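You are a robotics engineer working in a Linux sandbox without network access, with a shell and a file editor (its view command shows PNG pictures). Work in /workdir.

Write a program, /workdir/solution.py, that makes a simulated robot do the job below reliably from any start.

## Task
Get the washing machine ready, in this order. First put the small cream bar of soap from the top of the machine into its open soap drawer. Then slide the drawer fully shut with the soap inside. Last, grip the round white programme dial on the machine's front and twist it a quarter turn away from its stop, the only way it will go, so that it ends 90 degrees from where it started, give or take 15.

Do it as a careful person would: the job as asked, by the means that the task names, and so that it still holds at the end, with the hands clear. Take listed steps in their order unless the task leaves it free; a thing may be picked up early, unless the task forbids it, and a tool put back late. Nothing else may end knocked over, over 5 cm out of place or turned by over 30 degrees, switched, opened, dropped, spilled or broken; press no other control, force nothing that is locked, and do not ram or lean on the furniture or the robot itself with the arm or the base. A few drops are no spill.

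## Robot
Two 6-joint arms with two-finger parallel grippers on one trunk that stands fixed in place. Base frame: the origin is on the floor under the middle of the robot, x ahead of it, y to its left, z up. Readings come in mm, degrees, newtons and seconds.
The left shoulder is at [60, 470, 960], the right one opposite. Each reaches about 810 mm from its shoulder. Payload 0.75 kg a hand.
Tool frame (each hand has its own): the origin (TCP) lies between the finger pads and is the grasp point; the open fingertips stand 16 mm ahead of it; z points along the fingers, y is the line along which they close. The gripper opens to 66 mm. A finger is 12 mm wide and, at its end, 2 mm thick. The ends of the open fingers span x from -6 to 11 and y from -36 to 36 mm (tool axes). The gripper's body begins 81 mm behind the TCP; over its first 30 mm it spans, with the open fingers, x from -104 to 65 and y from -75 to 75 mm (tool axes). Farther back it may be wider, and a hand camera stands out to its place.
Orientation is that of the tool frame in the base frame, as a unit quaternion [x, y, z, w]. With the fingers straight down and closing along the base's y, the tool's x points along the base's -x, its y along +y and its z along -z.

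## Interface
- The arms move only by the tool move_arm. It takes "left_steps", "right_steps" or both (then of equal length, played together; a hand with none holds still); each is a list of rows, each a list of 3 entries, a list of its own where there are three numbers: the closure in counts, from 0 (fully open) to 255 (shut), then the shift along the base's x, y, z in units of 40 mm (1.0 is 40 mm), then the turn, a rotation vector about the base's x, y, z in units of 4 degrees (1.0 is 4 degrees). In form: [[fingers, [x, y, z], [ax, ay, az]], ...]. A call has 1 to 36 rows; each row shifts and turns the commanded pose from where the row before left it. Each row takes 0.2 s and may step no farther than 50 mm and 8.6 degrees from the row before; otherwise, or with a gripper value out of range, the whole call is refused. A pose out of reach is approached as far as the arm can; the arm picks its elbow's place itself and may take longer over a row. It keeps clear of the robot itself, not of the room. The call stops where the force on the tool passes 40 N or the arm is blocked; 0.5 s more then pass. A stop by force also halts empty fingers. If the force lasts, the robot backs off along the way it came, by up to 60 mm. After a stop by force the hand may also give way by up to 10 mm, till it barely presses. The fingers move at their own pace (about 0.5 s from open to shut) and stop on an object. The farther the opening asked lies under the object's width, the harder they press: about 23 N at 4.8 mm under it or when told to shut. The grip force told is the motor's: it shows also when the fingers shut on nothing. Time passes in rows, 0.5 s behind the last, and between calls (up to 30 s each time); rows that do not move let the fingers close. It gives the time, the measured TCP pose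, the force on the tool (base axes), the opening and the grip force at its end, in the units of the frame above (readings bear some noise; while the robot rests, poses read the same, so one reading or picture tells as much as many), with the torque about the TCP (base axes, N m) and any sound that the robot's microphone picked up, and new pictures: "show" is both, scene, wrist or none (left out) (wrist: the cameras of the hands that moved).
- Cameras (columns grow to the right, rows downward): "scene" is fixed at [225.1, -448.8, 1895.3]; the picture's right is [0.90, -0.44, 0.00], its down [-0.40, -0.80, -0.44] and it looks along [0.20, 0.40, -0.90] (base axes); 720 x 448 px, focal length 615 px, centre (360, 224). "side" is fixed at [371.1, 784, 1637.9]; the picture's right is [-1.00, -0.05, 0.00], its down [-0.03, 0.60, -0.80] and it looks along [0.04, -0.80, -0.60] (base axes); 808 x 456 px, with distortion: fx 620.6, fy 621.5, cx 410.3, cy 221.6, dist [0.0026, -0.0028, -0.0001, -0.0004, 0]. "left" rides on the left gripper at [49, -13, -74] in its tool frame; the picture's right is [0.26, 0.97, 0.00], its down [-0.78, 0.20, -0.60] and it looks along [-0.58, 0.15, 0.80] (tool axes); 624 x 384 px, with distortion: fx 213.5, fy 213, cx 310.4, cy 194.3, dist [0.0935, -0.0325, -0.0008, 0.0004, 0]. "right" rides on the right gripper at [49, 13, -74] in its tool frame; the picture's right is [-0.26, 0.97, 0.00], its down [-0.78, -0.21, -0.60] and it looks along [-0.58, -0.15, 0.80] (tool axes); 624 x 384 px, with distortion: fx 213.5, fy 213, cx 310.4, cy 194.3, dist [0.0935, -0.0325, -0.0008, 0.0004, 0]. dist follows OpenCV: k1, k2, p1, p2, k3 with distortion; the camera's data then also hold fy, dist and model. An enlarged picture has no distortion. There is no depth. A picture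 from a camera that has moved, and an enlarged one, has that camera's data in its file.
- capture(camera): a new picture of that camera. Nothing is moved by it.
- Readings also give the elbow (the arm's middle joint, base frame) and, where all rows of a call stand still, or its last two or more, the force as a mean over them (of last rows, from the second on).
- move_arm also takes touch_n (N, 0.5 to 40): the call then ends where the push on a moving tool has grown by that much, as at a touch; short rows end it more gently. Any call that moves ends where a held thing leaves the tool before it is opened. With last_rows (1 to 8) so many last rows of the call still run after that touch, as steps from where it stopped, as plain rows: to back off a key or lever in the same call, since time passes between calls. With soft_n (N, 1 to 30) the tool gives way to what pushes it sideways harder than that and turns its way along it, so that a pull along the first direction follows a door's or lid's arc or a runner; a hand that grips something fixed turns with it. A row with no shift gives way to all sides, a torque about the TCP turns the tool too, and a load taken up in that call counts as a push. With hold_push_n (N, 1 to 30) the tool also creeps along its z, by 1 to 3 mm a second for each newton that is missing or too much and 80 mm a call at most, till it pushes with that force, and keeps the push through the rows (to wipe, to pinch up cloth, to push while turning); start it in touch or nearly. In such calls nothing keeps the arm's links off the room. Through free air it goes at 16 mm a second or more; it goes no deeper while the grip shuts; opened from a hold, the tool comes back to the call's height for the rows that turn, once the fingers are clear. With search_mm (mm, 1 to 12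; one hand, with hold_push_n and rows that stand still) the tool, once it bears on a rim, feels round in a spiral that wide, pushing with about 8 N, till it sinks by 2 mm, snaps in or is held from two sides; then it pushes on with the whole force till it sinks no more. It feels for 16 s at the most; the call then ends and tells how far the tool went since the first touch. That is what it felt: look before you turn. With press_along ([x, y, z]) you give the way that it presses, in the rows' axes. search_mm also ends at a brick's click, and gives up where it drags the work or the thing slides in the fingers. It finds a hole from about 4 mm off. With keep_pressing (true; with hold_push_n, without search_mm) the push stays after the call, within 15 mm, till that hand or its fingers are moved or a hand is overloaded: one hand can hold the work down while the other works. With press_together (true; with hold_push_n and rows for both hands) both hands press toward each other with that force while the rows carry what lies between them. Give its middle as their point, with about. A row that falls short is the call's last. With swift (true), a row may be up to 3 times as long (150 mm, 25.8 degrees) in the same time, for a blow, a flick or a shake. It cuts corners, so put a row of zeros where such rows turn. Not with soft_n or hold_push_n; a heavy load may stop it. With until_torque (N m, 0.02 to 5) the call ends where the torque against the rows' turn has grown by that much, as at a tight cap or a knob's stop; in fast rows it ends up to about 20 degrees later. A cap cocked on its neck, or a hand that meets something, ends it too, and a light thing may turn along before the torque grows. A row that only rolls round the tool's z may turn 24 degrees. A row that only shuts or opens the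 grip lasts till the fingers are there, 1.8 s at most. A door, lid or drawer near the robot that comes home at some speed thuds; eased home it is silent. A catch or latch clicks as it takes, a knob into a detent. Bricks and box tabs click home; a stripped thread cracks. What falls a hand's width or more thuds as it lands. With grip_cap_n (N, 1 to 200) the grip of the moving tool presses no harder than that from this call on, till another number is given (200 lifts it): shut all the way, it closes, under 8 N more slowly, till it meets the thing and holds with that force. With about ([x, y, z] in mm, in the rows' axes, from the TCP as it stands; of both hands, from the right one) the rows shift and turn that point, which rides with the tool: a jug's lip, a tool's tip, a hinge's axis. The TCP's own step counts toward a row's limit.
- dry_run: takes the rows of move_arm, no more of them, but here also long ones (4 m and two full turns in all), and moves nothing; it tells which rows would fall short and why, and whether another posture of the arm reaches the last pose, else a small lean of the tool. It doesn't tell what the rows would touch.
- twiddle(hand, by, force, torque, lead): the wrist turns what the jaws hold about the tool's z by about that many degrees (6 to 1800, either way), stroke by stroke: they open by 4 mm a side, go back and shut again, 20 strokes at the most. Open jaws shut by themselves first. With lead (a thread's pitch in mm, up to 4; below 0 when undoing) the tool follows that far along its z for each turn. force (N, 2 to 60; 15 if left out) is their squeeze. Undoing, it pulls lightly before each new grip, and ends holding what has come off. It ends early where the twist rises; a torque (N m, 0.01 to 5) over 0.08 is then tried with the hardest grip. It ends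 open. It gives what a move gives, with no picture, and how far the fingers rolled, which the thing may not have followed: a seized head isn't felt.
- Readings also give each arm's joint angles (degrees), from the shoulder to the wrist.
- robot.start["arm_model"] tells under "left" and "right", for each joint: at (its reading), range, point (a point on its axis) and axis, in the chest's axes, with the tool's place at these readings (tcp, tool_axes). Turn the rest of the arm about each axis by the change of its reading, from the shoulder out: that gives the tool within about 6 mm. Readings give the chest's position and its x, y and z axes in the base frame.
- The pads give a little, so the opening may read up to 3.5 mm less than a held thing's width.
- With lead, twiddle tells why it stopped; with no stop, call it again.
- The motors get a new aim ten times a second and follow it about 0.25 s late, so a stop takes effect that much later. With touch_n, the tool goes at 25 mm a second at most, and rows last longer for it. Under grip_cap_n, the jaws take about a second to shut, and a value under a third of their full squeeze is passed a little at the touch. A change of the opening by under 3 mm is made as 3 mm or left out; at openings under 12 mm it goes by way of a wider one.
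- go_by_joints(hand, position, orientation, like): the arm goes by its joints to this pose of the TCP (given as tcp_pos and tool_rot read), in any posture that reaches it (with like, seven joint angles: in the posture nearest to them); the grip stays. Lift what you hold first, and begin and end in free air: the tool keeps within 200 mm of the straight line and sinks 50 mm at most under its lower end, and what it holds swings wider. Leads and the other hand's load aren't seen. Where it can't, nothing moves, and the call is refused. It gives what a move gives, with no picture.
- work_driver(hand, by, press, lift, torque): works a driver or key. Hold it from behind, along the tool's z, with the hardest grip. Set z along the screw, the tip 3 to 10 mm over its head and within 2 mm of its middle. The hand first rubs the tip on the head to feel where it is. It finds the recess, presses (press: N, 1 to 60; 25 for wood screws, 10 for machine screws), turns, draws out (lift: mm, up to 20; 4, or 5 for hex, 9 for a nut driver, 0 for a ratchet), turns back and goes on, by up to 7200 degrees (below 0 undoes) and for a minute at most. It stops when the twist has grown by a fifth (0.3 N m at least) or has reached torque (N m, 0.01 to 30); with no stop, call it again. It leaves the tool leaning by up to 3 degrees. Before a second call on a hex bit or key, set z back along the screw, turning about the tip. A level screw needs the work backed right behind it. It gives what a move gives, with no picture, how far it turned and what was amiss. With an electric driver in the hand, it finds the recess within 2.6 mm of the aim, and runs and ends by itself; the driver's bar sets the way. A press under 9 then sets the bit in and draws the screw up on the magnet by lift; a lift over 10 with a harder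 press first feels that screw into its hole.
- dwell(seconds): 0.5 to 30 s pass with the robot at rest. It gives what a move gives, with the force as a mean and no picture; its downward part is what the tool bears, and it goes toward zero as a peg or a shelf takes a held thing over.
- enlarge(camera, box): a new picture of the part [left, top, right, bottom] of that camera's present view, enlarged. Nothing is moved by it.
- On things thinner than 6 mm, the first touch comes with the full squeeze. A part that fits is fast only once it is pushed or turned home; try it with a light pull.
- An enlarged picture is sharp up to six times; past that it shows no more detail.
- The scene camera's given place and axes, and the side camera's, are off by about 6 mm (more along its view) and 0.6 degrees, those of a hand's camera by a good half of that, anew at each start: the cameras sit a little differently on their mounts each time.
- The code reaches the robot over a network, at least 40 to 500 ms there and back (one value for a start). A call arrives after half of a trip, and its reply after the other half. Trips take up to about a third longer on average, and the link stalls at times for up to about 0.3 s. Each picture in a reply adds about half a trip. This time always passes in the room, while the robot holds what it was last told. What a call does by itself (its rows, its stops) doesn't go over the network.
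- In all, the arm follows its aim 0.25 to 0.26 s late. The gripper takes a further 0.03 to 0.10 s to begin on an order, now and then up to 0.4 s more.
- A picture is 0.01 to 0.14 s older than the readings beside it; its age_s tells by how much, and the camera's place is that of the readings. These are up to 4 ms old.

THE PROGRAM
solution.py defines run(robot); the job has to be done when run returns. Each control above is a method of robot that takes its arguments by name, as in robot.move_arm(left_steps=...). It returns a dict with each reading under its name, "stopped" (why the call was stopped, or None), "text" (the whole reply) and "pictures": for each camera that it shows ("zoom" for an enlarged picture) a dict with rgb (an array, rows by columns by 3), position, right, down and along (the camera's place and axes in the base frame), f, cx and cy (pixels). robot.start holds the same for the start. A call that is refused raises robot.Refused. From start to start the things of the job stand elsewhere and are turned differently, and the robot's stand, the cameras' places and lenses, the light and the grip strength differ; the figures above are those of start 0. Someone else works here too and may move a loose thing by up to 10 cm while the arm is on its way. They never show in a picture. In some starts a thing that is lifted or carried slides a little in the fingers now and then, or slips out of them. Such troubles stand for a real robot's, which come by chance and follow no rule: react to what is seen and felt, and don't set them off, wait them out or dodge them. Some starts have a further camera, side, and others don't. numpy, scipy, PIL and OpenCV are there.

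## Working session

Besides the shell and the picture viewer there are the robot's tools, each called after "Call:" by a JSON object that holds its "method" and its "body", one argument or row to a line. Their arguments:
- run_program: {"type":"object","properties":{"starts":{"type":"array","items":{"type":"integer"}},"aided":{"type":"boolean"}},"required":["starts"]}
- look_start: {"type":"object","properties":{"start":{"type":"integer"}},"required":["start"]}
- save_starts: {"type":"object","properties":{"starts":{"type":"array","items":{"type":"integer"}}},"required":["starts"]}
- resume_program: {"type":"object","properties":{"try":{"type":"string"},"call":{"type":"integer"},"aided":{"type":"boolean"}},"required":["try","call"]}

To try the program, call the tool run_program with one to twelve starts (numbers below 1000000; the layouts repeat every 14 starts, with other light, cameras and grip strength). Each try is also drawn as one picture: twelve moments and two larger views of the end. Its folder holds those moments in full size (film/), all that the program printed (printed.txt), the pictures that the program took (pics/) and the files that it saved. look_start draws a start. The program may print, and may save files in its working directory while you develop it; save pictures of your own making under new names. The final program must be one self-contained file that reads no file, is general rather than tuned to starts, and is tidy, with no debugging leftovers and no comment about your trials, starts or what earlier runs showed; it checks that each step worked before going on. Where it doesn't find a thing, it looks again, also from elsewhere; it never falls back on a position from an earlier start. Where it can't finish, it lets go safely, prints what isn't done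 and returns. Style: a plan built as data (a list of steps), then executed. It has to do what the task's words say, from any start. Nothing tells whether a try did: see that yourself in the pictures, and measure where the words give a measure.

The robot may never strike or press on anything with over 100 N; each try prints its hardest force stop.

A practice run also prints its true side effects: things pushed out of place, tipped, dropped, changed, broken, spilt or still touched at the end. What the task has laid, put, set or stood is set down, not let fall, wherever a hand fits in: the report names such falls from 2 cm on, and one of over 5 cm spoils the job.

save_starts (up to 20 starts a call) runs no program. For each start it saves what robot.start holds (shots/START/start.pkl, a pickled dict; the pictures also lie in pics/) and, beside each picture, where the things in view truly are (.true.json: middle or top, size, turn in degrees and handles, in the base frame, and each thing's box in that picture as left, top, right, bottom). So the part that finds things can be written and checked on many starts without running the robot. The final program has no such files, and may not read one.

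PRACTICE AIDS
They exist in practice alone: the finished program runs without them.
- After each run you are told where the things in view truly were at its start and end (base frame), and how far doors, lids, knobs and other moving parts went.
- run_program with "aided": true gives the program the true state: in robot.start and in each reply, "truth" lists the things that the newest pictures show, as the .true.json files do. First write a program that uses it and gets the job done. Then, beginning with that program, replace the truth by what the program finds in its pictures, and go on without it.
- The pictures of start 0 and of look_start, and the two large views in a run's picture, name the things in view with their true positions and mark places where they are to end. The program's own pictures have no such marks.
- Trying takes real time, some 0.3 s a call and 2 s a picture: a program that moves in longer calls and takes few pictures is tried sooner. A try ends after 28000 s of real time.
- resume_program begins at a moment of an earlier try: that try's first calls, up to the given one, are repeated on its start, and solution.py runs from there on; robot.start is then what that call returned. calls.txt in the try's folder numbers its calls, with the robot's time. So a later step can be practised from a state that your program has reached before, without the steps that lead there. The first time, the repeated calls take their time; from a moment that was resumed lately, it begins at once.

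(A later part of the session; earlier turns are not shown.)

```bash
cd /workdir/dev; ls -la; cat p0_head.py p1_fit.py
```

```text
total 70720
drwxr-xr-x 2 agent agent     4096 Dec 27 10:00 .
drwxr-xr-x 7 agent agent     4096 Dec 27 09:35 ..
-rw-r--r-- 1 agent agent      233 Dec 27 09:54 FP.json
-rw-r--r-- 1 agent agent     3493 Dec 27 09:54 FX.pkl
-rw-r--r-- 1 agent agent      902 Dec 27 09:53 MP.json
-rw-r--r-- 1 agent agent     7191 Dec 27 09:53 X.pkl
-rw-r--r-- 1 agent agent     2543 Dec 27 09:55 base.py
-rwxr-xr-x 1 agent agent       55 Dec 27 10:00 build.sh
-rw-r--r-- 1 agent agent     4529 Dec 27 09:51 calib.py
-rw-r--r-- 1 agent agent 72308499 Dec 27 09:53 ims.pkl
-rw-r--r-- 1 agent agent      145 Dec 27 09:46 p0_head.py
-rw-r--r-- 1 agent agent    11152 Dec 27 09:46 p1_fit.py
-rw-r--r-- 1 agent agent     5844 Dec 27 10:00 p2_models.py
-rw-r--r-- 1 agent agent     7983 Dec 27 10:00 p3_arm.py
-rw-r--r-- 1 agent agent     1153 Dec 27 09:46 t1.py
-rw-r--r-- 1 agent agent     2538 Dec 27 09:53 t2.py
-rw-r--r-- 1 agent agent     4111 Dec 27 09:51 t3.py
-rw-r--r-- 1 agent agent     1805 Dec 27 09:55 t4.py
-rw-r--r-- 1 agent agent     1355 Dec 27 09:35 util.py
-rw-r--r-- 1 agent agent     1998 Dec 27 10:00 x1.py
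from functools import cached_property
from typing import NamedTuple

import cv2
import numpy as np
from scipy.spatial.transform import Rotation

# ---------------------------------------------------------------- geometry

def turn(degrees):
    """Rotation matrix (or matrices) of a rotation vector in degrees."""
    return Rotation.from_rotvec(np.array(degrees, float), degrees=True).as_matrix()


def turn_of(matrix):
    return Rotation.from_matrix(matrix).as_rotvec(degrees=True)


def frame(position=(0, 0, 0), axes=np.eye(3)):
    """Homogeneous pose(s) from a position and a rotation matrix."""
    position, axes = np.asarray(position, float), np.asarray(axes, float)
    pose = np.zeros(np.broadcast_shapes(position.shape[:-1], axes.shape[:-2]) + (4, 4))
    pose[..., :3, :3], pose[..., :3, 3], pose[..., 3, 3] = axes, position, 1.0
    return pose


def nudge(x):
    """Pose(s) from six numbers: a shift in mm and a rotation vector in degrees."""
    x = np.asarray(x, float)
    return frame(x[..., :3], turn(x[..., 3:6]))


def apply(pose, points):
    return np.asarray(points, float) @ np.swapaxes(pose[..., :3, :3], -1, -2) + (
        pose[..., None, :3, 3] if np.ndim(points) > 1 else pose[..., :3, 3])


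def unit(v):
    v = np.asarray(v, float)
    return v / np.maximum(np.linalg.norm(v, axis=-1, keepdims=True), 1e-9)


def wrap(angle, period=360.0):
    return (angle + period / 2) % period - period / 2


def behind_boxes(eye, points, boxes):
    """Which points are hidden from the eye by axis-aligned boxes (low, high)."""
    hidden = np.zeros(len(points), bool)
    way = points - eye
    way = np.where(np.abs(way) < 1e-9, 1e-9, way)
    for low, high in boxes:
        a, b = (np.array(low) - eye) / way, (np.array(high) - eye) / way
        enter, leave = np.minimum(a, b).max(1), np.maximum(a, b).min(1)
        hidden |= (enter < leave) & (leave > 0) & (enter < 1)
    return hidden


# ---------------------------------------------------------------- pictures

class View:
    """A picture, its lens and the pose of its camera."""

    BINS = 12

    def __init__(self, picture):
        self.rgb = np.ascontiguousarray(picture["rgb"])
        self.height, self.width = self.rgb.shape[:2]
        self.pose = frame(picture["position"], np.column_stack([picture[k] for k in ("right", "down", "along")]))
        self.focal = np.array([picture["f"], picture.get("fy", picture["f"])], float)
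        self.centre = np.array([picture["cx"], picture["cy"]], float) - 0.5
        self.dist = np.array(picture.get("dist", np.zeros(5)), float)
        self.masked = np.zeros((self.height, self.width), bool)

    def pixels(self, points):
        """Pixels of points given in the camera's frame; far outside if it can't see them."""
        xy = points[..., :2] / np.maximum(points[..., 2:], 1e-3)
        r2 = (xy ** 2).sum(-1, keepdims=True)
        if self.dist.any():
            k1, k2, p1, p2, k3 = self.dist[:5]
            x, y, s = xy[..., :1], xy[..., 1:], np.minimum(r2, 3.0)
            xy = xy * (1 + s * (k1 + s * (k2 + s * k3))) + np.concatenate(
                [2 * p1 * x * y + p2 * (s + 2 * x * x), p1 * (s + 2 * y * y) + 2 * p2 * x * y], -1)
        return np.where((points[..., 2:] > 5) & (r2 < 9), xy * self.focal + self.centre, -1e4)

    def project(self, points, pose=None):
        return self.pixels(apply(np.linalg.inv(self.pose if pose is None else pose), points))

    def rays(self, pixels):
        """Directions in the camera's frame."""
        lens = np.array([[self.focal[0], 0, self.centre[0]], [0, self.focal[1], self.centre[1]], [0, 0, 1]])
        xy = cv2.undistortPoints(np.asarray(pixels, float).reshape(-1, 1, 2), lens, self.dist)[:, 0]
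        return np.column_stack([xy, np.ones(len(xy))])

    def on_plane(self, pixels, axis, value, pose=None):
        pose = self.pose if pose is None else pose
        ways = self.rays(pixels) @ pose[:3, :3].T
        return pose[:3, 3] + ways * ((value - pose[axis, 3]) / ways[:, axis])[:, None]

    def index(self, pixels, margin=2):
        """Rows, columns and usability of pixels."""
        u, v = np.rint(pixels[..., 0]).astype(int), np.rint(pixels[..., 1]).astype(int)
        inside = (u >= margin) & (u < self.width - margin) & (v >= margin) & (v < self.height - margin)
        u, v = np.where(inside, u, 0), np.where(inside, v, 0)
        return v, u, inside & ~self.masked[v, u]

    @cached_property
    def slope(self):
        """Gradient of the picture's whiteness, in units of its noise."""
        white = np.log(self.rgb.astype(np.float32) @ np.float32([0.15, 0.3, 0.55]) + 25)
        white = cv2.GaussianBlur(white, (0, 0), 0.8)
        slope = np.dstack([cv2.Scharr(white, cv2.CV_32F, 1, 0), cv2.Scharr(white, cv2.CV_32F, 0, 1)]) / 32
        return slope / max(float(np.percentile(np.linalg.norm(slope, axis=2), 35)), 0.0015)

    @cached_property
    def edge_distance(self):
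        """For each direction, the distance to the nearest edge that runs that way."""
        gx, gy = (np.clip(self.slope[..., k] * 50, -3e4, 3e4).astype(np.int16) for k in (0, 1))
        edges = cv2.Canny(gx, gy, 130, 230, L2gradient=True) > 0
        _, labels, stats, _ = cv2.connectedComponentsWithStats(edges.astype(np.uint8))
        edges &= (stats[:, cv2.CC_STAT_AREA] >= 8)[labels] & ~self.masked
        angle = np.degrees(np.arctan2(self.slope[..., 1], self.slope[..., 0]))
        return np.stack([
            cv2.distanceTransform((~(edges & (np.abs(wrap(angle - k * 180 / self.BINS, 180)) < 17))).astype(np.uint8),
                                  cv2.DIST_L2, 3) for k in range(self.BINS)]).clip(0, 200)


def sample(image, pixels):
    pixels = np.asarray(pixels, np.float32)
    return cv2.remap(image, pixels[..., 0], pixels[..., 1], cv2.INTER_LINEAR, borderMode=cv2.BORDER_REPLICATE)


# ---------------------------------------------------------------- fitting outlines to pictures

def line(a, b, bright=(0, 0, 0), pitch=8.0):
    """Samples of an edge. Each row: point, direction, and the side that is brighter (zero if unknown)."""
    a, b = np.array(a, float), np.array(b, float)
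    count = max(2, int(round(np.linalg.norm(b - a) / pitch)))
    points = a + (b - a) * ((np.arange(count) + 0.5) / count)[:, None]
    return np.stack([points, np.tile(unit(b - a), (count, 1)), np.tile(np.array(bright, float), (count, 1))], 1)


def loop(corners, inward=0, trim=0.0, pitch=8.0):
    """Samples of a polygon's sides; inward is 1 if its inside is brighter, -1 if darker."""
    corners = np.array(corners, float)
    return np.concatenate([
        line(a + unit(b - a) * trim, b - unit(b - a) * trim, inward * unit(corners.mean(0) - (a + b) / 2), pitch)
        for a, b in zip(corners, np.roll(corners, -1, 0))])


def trace(view, outline, poses):
    """Pixels and image normals of an outline for pose(s) of it in the camera's frame."""
    here = view.pixels(apply(poses, outline[:, 0]))
    way = unit(view.pixels(apply(poses, outline[:, 0] + 0.5 * outline[:, 1])) - here)
    return here, np.stack([-way[..., 1], way[..., 0]], -1)


def resemblance(view, outline, poses, reach):
    """How near the outline lies to edges of its own direction, from 0 to 1, for each pose."""
    here, normal = trace(view, outline, poses)
    v, u, usable = view.index(here)
    bins = np.rint(np.arctan2(normal[..., 1], normal[..., 0]) / np.pi * view.BINS).astype(int) % view.BINS
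    near = np.exp(-0.5 * (view.edge_distance[bins, v, u] / reach) ** 2)
    return np.where(usable, near, 0.3).mean(-1)


def match(view, outline, pose, reach):
    """For each sample, the nearest good edge across it: pixel, normal and weight."""
    here, normal = trace(view, outline, pose)
    side = ((view.pixels(apply(pose, outline[:, 0] + 0.5 * outline[:, 2])) - here) * normal).sum(1)
    steps = np.arange(-reach - 1, reach + 1.01, 0.5)
    probes = here[:, None] + normal[:, None] * steps[:, None]
    slope = sample(view.slope, probes)
    across = (slope * normal[:, None]).sum(2)
    across = np.where((np.abs(side) > 1e-6)[:, None], across * np.sign(side)[:, None], np.abs(across))
    before, peak, after = across[:, :-2], across[:, 1:-1], across[:, 2:]
    good = (peak >= before) & (peak > after) & (peak > 2.2) & (peak > 0.85 * np.linalg.norm(slope[:, 1:-1], axis=2))
    good &= view.index(probes[:, 1:-1])[2]
    strength = np.where(good, np.abs(peak) / (np.abs(peak) + 6), 0)
    rows, best = np.arange(len(here)), (strength * np.exp(-0.5 * (steps[1:-1] / (0.7 * reach)) ** 2)).argmax(1)
    a, b, c = before[rows, best], peak[rows, best], after[rows, best]
    offset = steps[1:-1][best] + 0.25 * np.clip((a - c) / np.minimum(a - 2 * b + c, -1e-6), -1, 1)
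    return here + normal * offset[:, None], normal, strength[rows, best]


class Fit(NamedTuple):
    x: np.ndarray
    pose: np.ndarray
    support: float
    count: int
    merit: float


def settle(view, outline_for, pose_of, x, spread, reaches):
    """Draws an outline onto the edges near it. pose_of(x) is its pose in the camera's frame; x ~ N(0, spread)."""
    x, spread = np.array(x, float), np.array(spread, float)
    outline = outline_for(pose_of(x))
    if len(outline) < 6:
        return Fit(x, pose_of(x), 0.0, 0, -np.inf)
    probes = np.vstack([np.zeros(len(x)), np.diag(spread * 1e-3)])
    for reach in reaches:
        edge, normal, weight = match(view, outline, pose_of(x), reach)
        for _ in range(3):
            miss = ((view.pixels(apply(pose_of(x + probes), outline[:, 0])) - edge) * normal).sum(-1)
            slopes = (miss[1:] - miss[0]).T * 1e3
            firm = 0.5 * weight / (1 + (miss[0] / max(0.35 * reach, 0.8)) ** 2) ** 2
            x = x - spread * np.linalg.solve(slopes.T @ (slopes * firm[:, None]) + np.eye(len(x)),
                                             slopes.T @ (miss[0] * firm) + x / spread)
    pose = pose_of(x)
    outline = outline_for(pose)
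    if len(outline) < 6:
        return Fit(x, pose, 0.0, 0, -np.inf)
    here = trace(view, outline, pose)[0]
    edge, _, weight = match(view, outline, pose, reaches[-1])
    usable = view.index(here)[2]
    hits = (usable * (weight > 0) * np.exp(-(((edge - here) ** 2).sum(1) / reaches[-1] ** 2))).sum()
    merit = hits - 0.3 * usable.sum() - 0.5 * ((x / spread) ** 2).sum()
    return Fit(x, pose, hits / max(usable.sum(), 1), int(usable.sum()), merit)


def search(view, outline_for, pose_of, spread, reach, guesses=None, tries=8, fine=1.5):
    """The best fit of an outline: rough guesses are ranked, and the best few are settled."""
    spread = np.array(spread, float)
    if guesses is None:
        guesses = np.random.default_rng(0).normal(size=(3000, len(spread))) * spread
        guesses[0] = 0
    outline = outline_for(pose_of(guesses[0]))
    if len(outline) < 6:
        return Fit(guesses[0], pose_of(guesses[0]), 0.0, 0, -np.inf)
    outline = outline[::max(1, len(outline) // 130)]
    scores = np.concatenate([resemblance(view, outline, pose_of(guesses[k:k + 2000]), 0.6 * reach)
                             for k in range(0, len(guesses), 2000)])
    reaches = np.r_[np.geomspace(max(reach, fine), fine, 6), fine]
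    fits = [settle(view, outline_for, pose_of, guesses[k], spread, reaches) for k in np.argsort(-scores)[:tries]]
    return max(fits, key=lambda fit: fit.merit)
```

```bash
cd /workdir/dev; cat p2_models.py p3_arm.py; cat x1.py; cat util.py; cat build.sh
```

```text
# ---------------------------------------------------------------- shapes
# Machine frame: origin on the floor under the dial's pivot, x into the machine, y to the left, z up (mm).

TOP_Z, TOP_DEPTH, TOP_Y = 850.0, 590.0, (-304.5, 295.0)
RIM_Z, FLOOR_Z = 816.0, 733.0
TRAY_WALLS = ((94.7, 98.5, 816.3), (135.8, 139.4, 814.5), (179.7, 183.3, 814.5), (265.7, 269.5, 816.3))
WIDE_BAY_Y = (TRAY_WALLS[2][1], TRAY_WALLS[3][0])
PANEL_Y, PANEL_Z, PANEL_THICK, TRAY_FRONT = (79.5, 289.3), (733.3, 824.3), 18.2, 22.3
HANDLE_Y, HANDLE_Z, HANDLE_OUT = (124.3, 245.8), 767.0, 26.6
DIAL_Z, DIAL_OUT, DIAL_RADIUS, DIAL_FACE_RADIUS = 776.0, 21.0, 24.0, 20.5
SOAP_HALF = np.array([37.5, 24.0, 10.0])
FULL_GAP = 66.0


def drawer_outline(slide):
    front, back, low, high = -slide, PANEL_THICK - slide, *PANEL_Z
    (right, left), lip = PANEL_Y, -slide - HANDLE_OUT
    parts = [line([front, right + 6, high], [front, left - 6, high], (1, 0, 0)),
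             line([back, right + 6, high], [back, left - 6, high], (-1, 0, 0)),
             line([front, right + 6, low], [front, left - 6, low], (0, 0, 1), 12),
             line([lip, HANDLE_Y[0] + 3, HANDLE_Z], [lip, HANDLE_Y[1] - 3, HANDLE_Z], (1, 0, 0))]
    for y, handle_y, inward in zip(PANEL_Y, HANDLE_Y, (1, -1)):
        parts += [line([front + 4, y, high], [back - 4, y, high], (0, inward, 0), 3),
                  line([front, y, high - 8], [front, y, low + 8]), line([back, y, high - 8], [back, y, low + 8]),
                  line([lip + 3, handle_y, HANDLE_Z], [front - 3, handle_y, HANDLE_Z], (0, inward, 0), 5)]
    if slide > 50:
        wall = TRAY_FRONT - slide
        parts.append(line([wall, TRAY_WALLS[0][0] + 12, RIM_Z], [wall, TRAY_WALLS[3][1] - 12, RIM_Z], (-1, 0, 0)))
        for a, b, z in TRAY_WALLS:
            parts += [line([wall + 12, a, z], [15, a, z], (0, 1, 0)), line([wall + 12, b, z], [15, b, z], (0, -1, 0))]
    return np.concatenate(parts)


def dial_outline(count=36):
    angle = np.arange(count) * 2 * np.pi / count
    out = np.column_stack([0 * angle, np.cos(angle), np.sin(angle)])
    return np.stack([[-DIAL_OUT, 0, DIAL_Z] + DIAL_FACE_RADIUS * out, np.cross([1, 0, 0], out), out], 1)


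def body_outline():
    (right, left), z = TOP_Y, TOP_Z - 1.7
    display = [[-0.7, y, h] for y, h in ((-279, 781.7), (-130.6, 781.7), (-130.6, 811.6), (-279, 811.6))]
    return np.concatenate([
        line([0.8, right + 8, z], [0.8, left - 8, z], pitch=12),
        line([8, left, z], [TOP_DEPTH - 8, left, z], (0, -1, 0), 20),
        line([8, right, z], [TOP_DEPTH - 8, right, z], (0, 1, 0), 20),
        line([TOP_DEPTH, right + 8, z], [TOP_DEPTH, left - 8, z], (-1, 0, 0), 30),
        line([-0.7, 73.2, 733], [-0.7, 73.2, 819]), loop(display, -1, 2), dial_outline()])


def machine_boxes(slide):
    """The machine's solid parts, a little shrunk, for telling what is hidden."""
    boxes = [([2.3, TOP_Y[0] + 1.5, 830], [TOP_DEPTH - 1.5, TOP_Y[1] - 1.5, TOP_Z - 2.2]),
             ([3.3, TOP_Y[0] + 2.5, 0], [TOP_DEPTH - 2.5, 72, 830]),
             ([0.6 - slide, PANEL_Y[0] + 0.6, PANEL_Z[0] + 0.6], [PANEL_THICK - 0.6 - slide, PANEL_Y[1] - 0.6, PANEL_Z[1] - 0.6]),
             ([0.6 - slide - HANDLE_OUT, HANDLE_Y[0] + 0.6, HANDLE_Z - 20], [-slide, HANDLE_Y[1] - 0.6, HANDLE_Z - 0.6]),
             ([TRAY_FRONT - slide, TRAY_WALLS[0][0], FLOOR_Z - 3], [30, TRAY_WALLS[3][1], FLOOR_Z - 0.6]),
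             ([0.6 - DIAL_OUT, -17, DIAL_Z - 17], [0, 17, DIAL_Z + 17])]
    return boxes + [([TRAY_FRONT - slide, a + 0.3, FLOOR_Z], [30, b - 0.3, z - 0.6]) for a, b, z in TRAY_WALLS]


def machine_in_view(slide, outline=None):
    """A function that gives the samples of the machine that a camera can see."""
    outline = np.concatenate([body_outline(), drawer_outline(slide)]) if outline is None else outline
    boxes = machine_boxes(slide)
    return lambda pose: outline[~behind_boxes(np.linalg.inv(pose)[:3, 3], outline[:, 0], boxes)]


def soap_silhouette(pose):
    """Samples of the soap's silhouette, for its pose in the camera's frame."""
    eye, parts, inset = np.linalg.inv(pose)[:3, 3], [], SOAP_HALF - 0.5
    for along in range(3):
        i, j = (along + 1) % 3, (along + 2) % 3
        for si in (-1, 1):
            for sj in (-1, 1):
                if (si * eye[i] > SOAP_HALF[i]) != (sj * eye[j] > SOAP_HALF[j]):
                    outward, half = np.zeros(3), np.zeros(3)
                    outward[[i, j]], half[along] = (si, sj), SOAP_HALF[along] - 3.5
                    parts.append(line(outward * inset - half, outward * inset + half, unit(outward), 3))
    return np.concatenate(parts) if parts else np.zeros((0, 3, 3))


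def soap_corners():
    return np.array([[x, y, z] for x in (-1, 1) for y in (-1, 1) for z in (-1, 1)]) * SOAP_HALF


def finger_outline(gap):
    """Edges of both fingers that the hand's camera sees against the background (tool frame)."""
    parts, half = [], gap / 2 + 0.6
    for s in (1, -1):
        tip, shoulder = np.array([8.0, s * (half + 2.4), 16]), np.array([18.1, s * (half + 22.8), -33])
        pad, root = np.array([-1.9, s * half, 16]), np.array([-25.5, s * (half + 6.4), -50])
        parts += [line(tip + 0.03 * (shoulder - tip), tip + 0.55 * (shoulder - tip), (1, 0.5 * s, 0), 2),
                  line(pad + 0.04 * (root - pad), pad + 0.8 * (root - pad), (-0.1, -s, 0), 3),
                  line([7, s * half, 16], pad + [1, 0, 0], (0, -s, 0.5), 1.3)]
    return np.concatenate(parts)


def finger_hulls(gap):
    """Corner points of a generous hull round each finger (tool frame)."""
    corners = np.array([(10, -2, 19), (10, 4, 19), (-4, -2, 19), (-4, 4, 19), (22, 1, -33), (22, 25, -33), (-20, 1, -33),
                        (-20, 25, -33), (22, 3, -45), (22, 28, -45), (-27, 3, -58), (0, 28, -58)], float)
    return [(corners + [0, gap / 2, 0]) * [1, s, 1] for s in (1, -1)]


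# ---------------------------------------------------------------- the arm

class Trouble(Exception):
    """A step can't be done as planned."""


def lean(heading, pitch, roll=0.0, spin=0.0):
    """Tool axes: fingers down, pitched forward along a heading, rolled about it, and spun about themselves."""
    return (turn([0, 0, heading]) @ turn([roll, 0, 0]) @ turn([0, -pitch, 0]) @ np.diag([-1.0, 1, -1])
            @ turn([0, 0, spin]))


def blend(a, b, share):
    """The pose that lies a share of the way from a to b."""
    return frame(a[:3, 3] + share * (b[:3, 3] - a[:3, 3]), turn(share * turn_of(b[:3, :3] @ a[:3, :3].T)) @ a[:3, :3])


def apart(a, b):
    return np.linalg.norm(a[:3, 3] - b[:3, 3]), np.linalg.norm(turn_of(a[:3, :3] @ b[:3, :3].T))


class Arm:
    """One arm. Its joints stick within a band round their aim, so each aim leads its joint by that band."""

    BAND = np.array([0.5, 1.3, 0.6, 0.4, 0.4, 0.4])

    def __init__(self, robot, side):
        self.robot, self.side, self.reply, self.closure = robot, side, robot.start, 0
        model = robot.start["arm_model"][side]
        self.used = [k for k, axis in enumerate(model["axis"]) if np.any(axis)]
        chest = frame(robot.start["chest position"], np.array(robot.start["chest axes"], float).T)
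        self.axes = unit(np.array(model["axis"], float)[self.used]) @ chest[:3, :3].T
        self.points = apply(chest, np.array(model["point"], float)[self.used])
        self.rest, self.range = np.array(model["at"], float)[self.used], np.array(model["range"], float)[self.used]
        self.rest_pose = chest @ frame(model["tcp"], Rotation.from_matrix(np.array(model["tool_axes"]).T).as_matrix())
        self.shoulder = self.points[1]
        self.wrist_back = float(np.linalg.norm(self.rest_pose[:3, 3] - self.points[4]))
        self.aim, self.band = self.joints, self.BAND.copy()
        self.middle, self.way = np.zeros(6), np.zeros(6)

    def reading(self, name):
        return np.array(self.reply[f"{self.side}_{name}"], float)

    @property
    def joints(self):
        return self.reading("joint angles")[self.used]

    @property
    def read_pose(self):
        return frame(self.reading("tcp_pos"), Rotation.from_quat(self.reading("tool_rot")).as_matrix())

    @property
    def gap(self):
        return float(self.reading("finger_gap"))

    def chain(self, joints):
        """The tool's pose and its Jacobian (mm and degrees per degree)."""
        pose, axes, points = np.eye(4), [], []
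        for axis, point, rotation in zip(self.axes, self.points, turn(self.axes * (joints - self.rest)[:, None])):
            axes.append(pose[:3, :3] @ axis)
            points.append(apply(pose, point))
            pose = pose @ frame(point - rotation @ point, rotation)
        pose = pose @ self.rest_pose
        return pose, np.vstack([np.radians(np.cross(axes, pose[:3, 3] - np.array(points))).T, np.array(axes).T])

    def solve(self, pose, seed):
        """Joint angles for a pose, near the seed; None if there are none."""
        joints, scale = np.array(seed, float), np.array([1, 1, 1, 4, 4, 4.0])
        for _ in range(60):
            now, jacobian = self.chain(joints)
            miss = np.r_[pose[:3, 3] - now[:3, 3], turn_of(pose[:3, :3] @ now[:3, :3].T)] * scale
            if np.abs(miss).max() < 0.02:
                return joints
            jacobian = jacobian * scale[:, None]
            step = np.linalg.solve(jacobian.T @ jacobian + 1e-3 * np.eye(6), jacobian.T @ miss)
            joints += step * min(1.0, 20 / np.abs(step).max())
            joints[2] = max(joints[2], 15.0)
        return None

    def posture(self, pose):
        """The elbow-up posture for a pose with the wrist bent its usual way, or None."""
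        wrist = pose[:3, 3] - self.wrist_back * pose[:3, 2] - self.shoulder
        bearing = np.degrees(np.arctan2(wrist[1], wrist[0])) * np.sign(self.axes[0][2])
        for swivel in (0, -70, 70):
            joints = self.solve(pose, [bearing, 20, 90, swivel, 50, 0])
            if joints is not None:
                if joints[4] < 0:
                    joints[3:] = joints[3] + 180, -joints[4], joints[5] + 180
                joints[3:] = wrap(joints[3:])
                return joints if self.allows(joints) else None
        return None

    def allows(self, joints, margin=4.0):
        return bool(np.all((joints > self.range[:, 0] + margin) & (joints < self.range[:, 1] - margin)))

    def stretch(self, pose):
        """Distance from the shoulder to the wrist."""
        return float(np.linalg.norm(pose[:3, 3] - self.wrist_back * pose[:3, 2] - self.shoulder))

    def send(self, rows, **options):
        self.reply = self.robot.move_arm(**{f"{self.side}_steps": rows}, **options)
        return self.reply

    def wait(self, rows=1, **options):
        return self.send([[self.closure, [0, 0, 0], [0, 0, 0]]] * rows, **options)

    def set_gap(self, gap, **options):
        self.closure = int(np.clip(round(255 * (1 - gap / FULL_GAP)), 0, 255))
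        self.wait(3, **options)

    def rows_between(self, a, b, speed):
        """Rows that take the aim from joint angles a to b, and the aim after each."""
        far, turned = apart(self.chain(a)[0], self.chain(b)[0])
        count = int(max(1, np.ceil(far / (0.2 * speed)), np.ceil(max(turned, np.abs(b - a).max()) / 6)))
        while True:
            aims = [a + (b - a) * k / count for k in range(count + 1)]
            poses = [self.chain(aim)[0] for aim in aims]
            steps = [(q[:3, 3] - p[:3, 3], turn_of(q[:3, :3] @ p[:3, :3].T)) for p, q in zip(poses, poses[1:])]
            if all(np.linalg.norm(shift) < 48 and np.linalg.norm(twist) < 8.4 for shift, twist in steps):
                return [([self.closure, (shift / 40).tolist(), (twist / 4).tolist()], aim)
                        for (shift, twist), aim in zip(steps, aims[1:])]
            count += 1

    def drive(self, postures, speed=120.0, **options):
        """Goes through postures, straight in the joints. Returns why it was stopped, or None."""
        here, aim, rows = self.joints, self.aim, []
        before, way = here, np.zeros(6)
        for there in postures:
            way = np.where(np.abs(there - here) > 0.12, np.sign(there - here), 0)
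            held = np.clip(aim - here, self.middle - 0.6 * self.band, self.middle + 0.6 * self.band)
            lead = np.where(way != 0, self.middle + way * self.band, held)
            if np.abs(there - here).max() < 12 and np.abs(here + lead - aim).max() > 0.3:
                rows += self.rows_between(aim, here + lead, 240)
                aim = here + lead
            rows += self.rows_between(aim, there + lead, speed)
            if there is not postures[-1]:
                before = there
            here, aim = there, there + lead
        rows.append(([self.closure, [0, 0, 0], [0, 0, 0]], aim))
        for k in range(0, len(rows), 36):
            self.send([row for row, _ in rows[k:k + 36]], **options)
            self.aim = rows[k:k + 36][-1][1]
            stopped = self.reply["stopped"] or next((key for key in self.reply if "out of reach" in key), None)
            if stopped:
                self.aim, self.middle, self.way = self.joints, np.zeros(6), np.zeros(6)
                return stopped
        self.learn(before, way)
        return None

    def learn(self, before, way):
        """Moves each joint's band so that it explains where the joint came to rest."""
        lag, moved = self.aim - self.joints, (self.joints - before) * way > 0.15
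        edge = self.middle + way * self.band
        outside = (lag - edge) * way > 0
        reversed_ = (self.way == -way) & (np.abs(self.joints - before) < 10) & (moved | outside)
        self.band = np.clip(self.band + np.where(reversed_, 0.4 * (lag - edge) * way, 0), 0.4 * self.BAND, 2 * self.BAND)
        self.middle = np.where(moved | outside, lag - way * self.band, self.middle)
        self.way = np.where(moved, way, self.way)


import pickle
np.set_printoptions(precision=2,suppress=True,linewidth=200)
def run(robot):
    T={t['name'].split()[-1]:t for t in robot.start['truth']}; O=np.array(T['drawer']['handles'][0])+[194,-185,-751]
    L=Arm(robot,'left');R=Arm(robot,'right');f=open('dyn.txt','w');rec=[]
    def go(A,pose,tag,speed=120):
        q=A.posture(pose);q0=A.joints;s=A.drive([q],speed)
        print(tag,'err',(A.read_pose[:3,3]-pose[:3,3]).round(1),'dq',(q-q0).round(1),'lag',A.aim-A.joints,'band',A.band,'F',round(np.linalg.norm(A.reading('ft_force'))),round(A.stretch(pose)),s or '',file=f)
        rec.append((tag,q0,q,A.aim.copy(),A.joints,A.reading('ft_force'),A.reading('moment')))
    go(L,frame([300,640,1130],lean(20,15)),'left')
    go(R,frame([330,-400,1100],lean(20,25)),'up')
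    go(R,frame(O+[45,0,960],lean(25,25)),'stage')
    A=lean(90,25,-10,180)
    go(R,frame(O+[45,0,980],A),'flip');go(R,frame(O+[-90,60,950],A),'front')
    P=O+[-90,224,900]
    go(R,frame(P,A),'drawer');go(R,frame(P,A),'again')
    for d in([0,0,-20],[0,4,0],[0,-4,0],[4,0,0],[-4,0,0],[0,0,10],[0,0,-10],[0,-3,-3],[0,2,0],[0,0,-25],[0,0,60]):
        P=P+d;go(R,frame(P,A),str(d),50)
    go(R,frame(O+[-80,0,950],A),'back');go(R,frame(O+[-80,0,900],lean(0,45,0,180)),'back')
    P=O+[-60,0,795];A=lean(0,72,0,180);go(R,frame(P,A),'dial');go(R,frame(P,A),'again')
    for d in([0,4,0],[0,-4,0],[0,0,4],[0,0,-4],[10,0,0],[-10,0,0]):
        P=P+d;go(R,frame(P,A),str(d),50)
    for x in(-20,-35,-55,-75):
        for hd,pt in((0,90),(0,83),(0,75),(15,90),(15,80)):
            res=''
            for sp in(180,225,270,315):
                G=frame(O+[x,0,776],lean(hd,pt,0,sp));H=R.read_pose
                r=robot.dry_run(right_steps=[[0,((G[:3,3]-H[:3,3])/40).tolist(),(turn_of(G[:3,:3]@H[:3,:3].T)/4).tolist()]])
                res+=' B' if 'body' in r['text'] else ' x' if 'short' in r['text'] else ' ok'
            print(x,hd,pt,res,file=f)
    print(r['text'],file=f)
    pickle.dump(rec,open('rec.pkl','wb'))
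import json, numpy as np, cv2
from PIL import Image
def load(path):
    p=json.load(open(path[:-4]+'.json'))
    for k in ('position','right','down','along','dist'):
        if k in p: p[k]=np.array(p[k],float)
    p['rgb']=np.array(Image.open(path).convert('RGB'))
    return p
def ray(p,u):
    d=p['along']+p['right']*(u[0]-p['cx'])/p['f']+p['down']*(u[1]-p['cy'])/p.get('fy',p['f'])
    return d/np.linalg.norm(d)
def onplane(p,u,ax,v):
    d=ray(p,u); return p['position']+d*(v-p['position'][ax])/d[ax]
def proj(p,X):
    d=np.array(X,float)-p['position']
    return np.array([p['cx']+p['f']*(d@p['right'])/(d@p['along']), p['cy']+p.get('fy',p['f'])*(d@p['down'])/(d@p['along'])]).T
def tri(obs):
    A=np.zeros((3,3));b=np.zeros(3)
    for p,u in obs:
        d=ray(p,u);M=np.eye(3)-np.outer(d,d);A+=M;b+=M@p['position']
    return np.linalg.solve(A,b)
def montage(ims,cols,path,scale=1.0):
    ims=[cv2.resize(np.ascontiguousarray(i),None,fx=scale,fy=scale,interpolation=cv2.INTER_AREA) if scale!=1 else i for i in ims]
    h=max(i.shape[0] for i in ims);w=max(i.shape[1] for i in ims)
    rows=(len(ims)+cols-1)//cols
    M=np.zeros((rows*h,cols*w,3),np.uint8)
    for k,i in enumerate(ims):
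        if i.ndim==2:i=np.dstack([i]*3)
        M[(k//cols)*h:(k//cols)*h+i.shape[0],(k%cols)*w:(k%cols)*w+i.shape[1]]=i
    Image.fromarray(M).save(path)
#!/bin/bash
cd /workdir/dev; cat "$@" > ../solution.py
```

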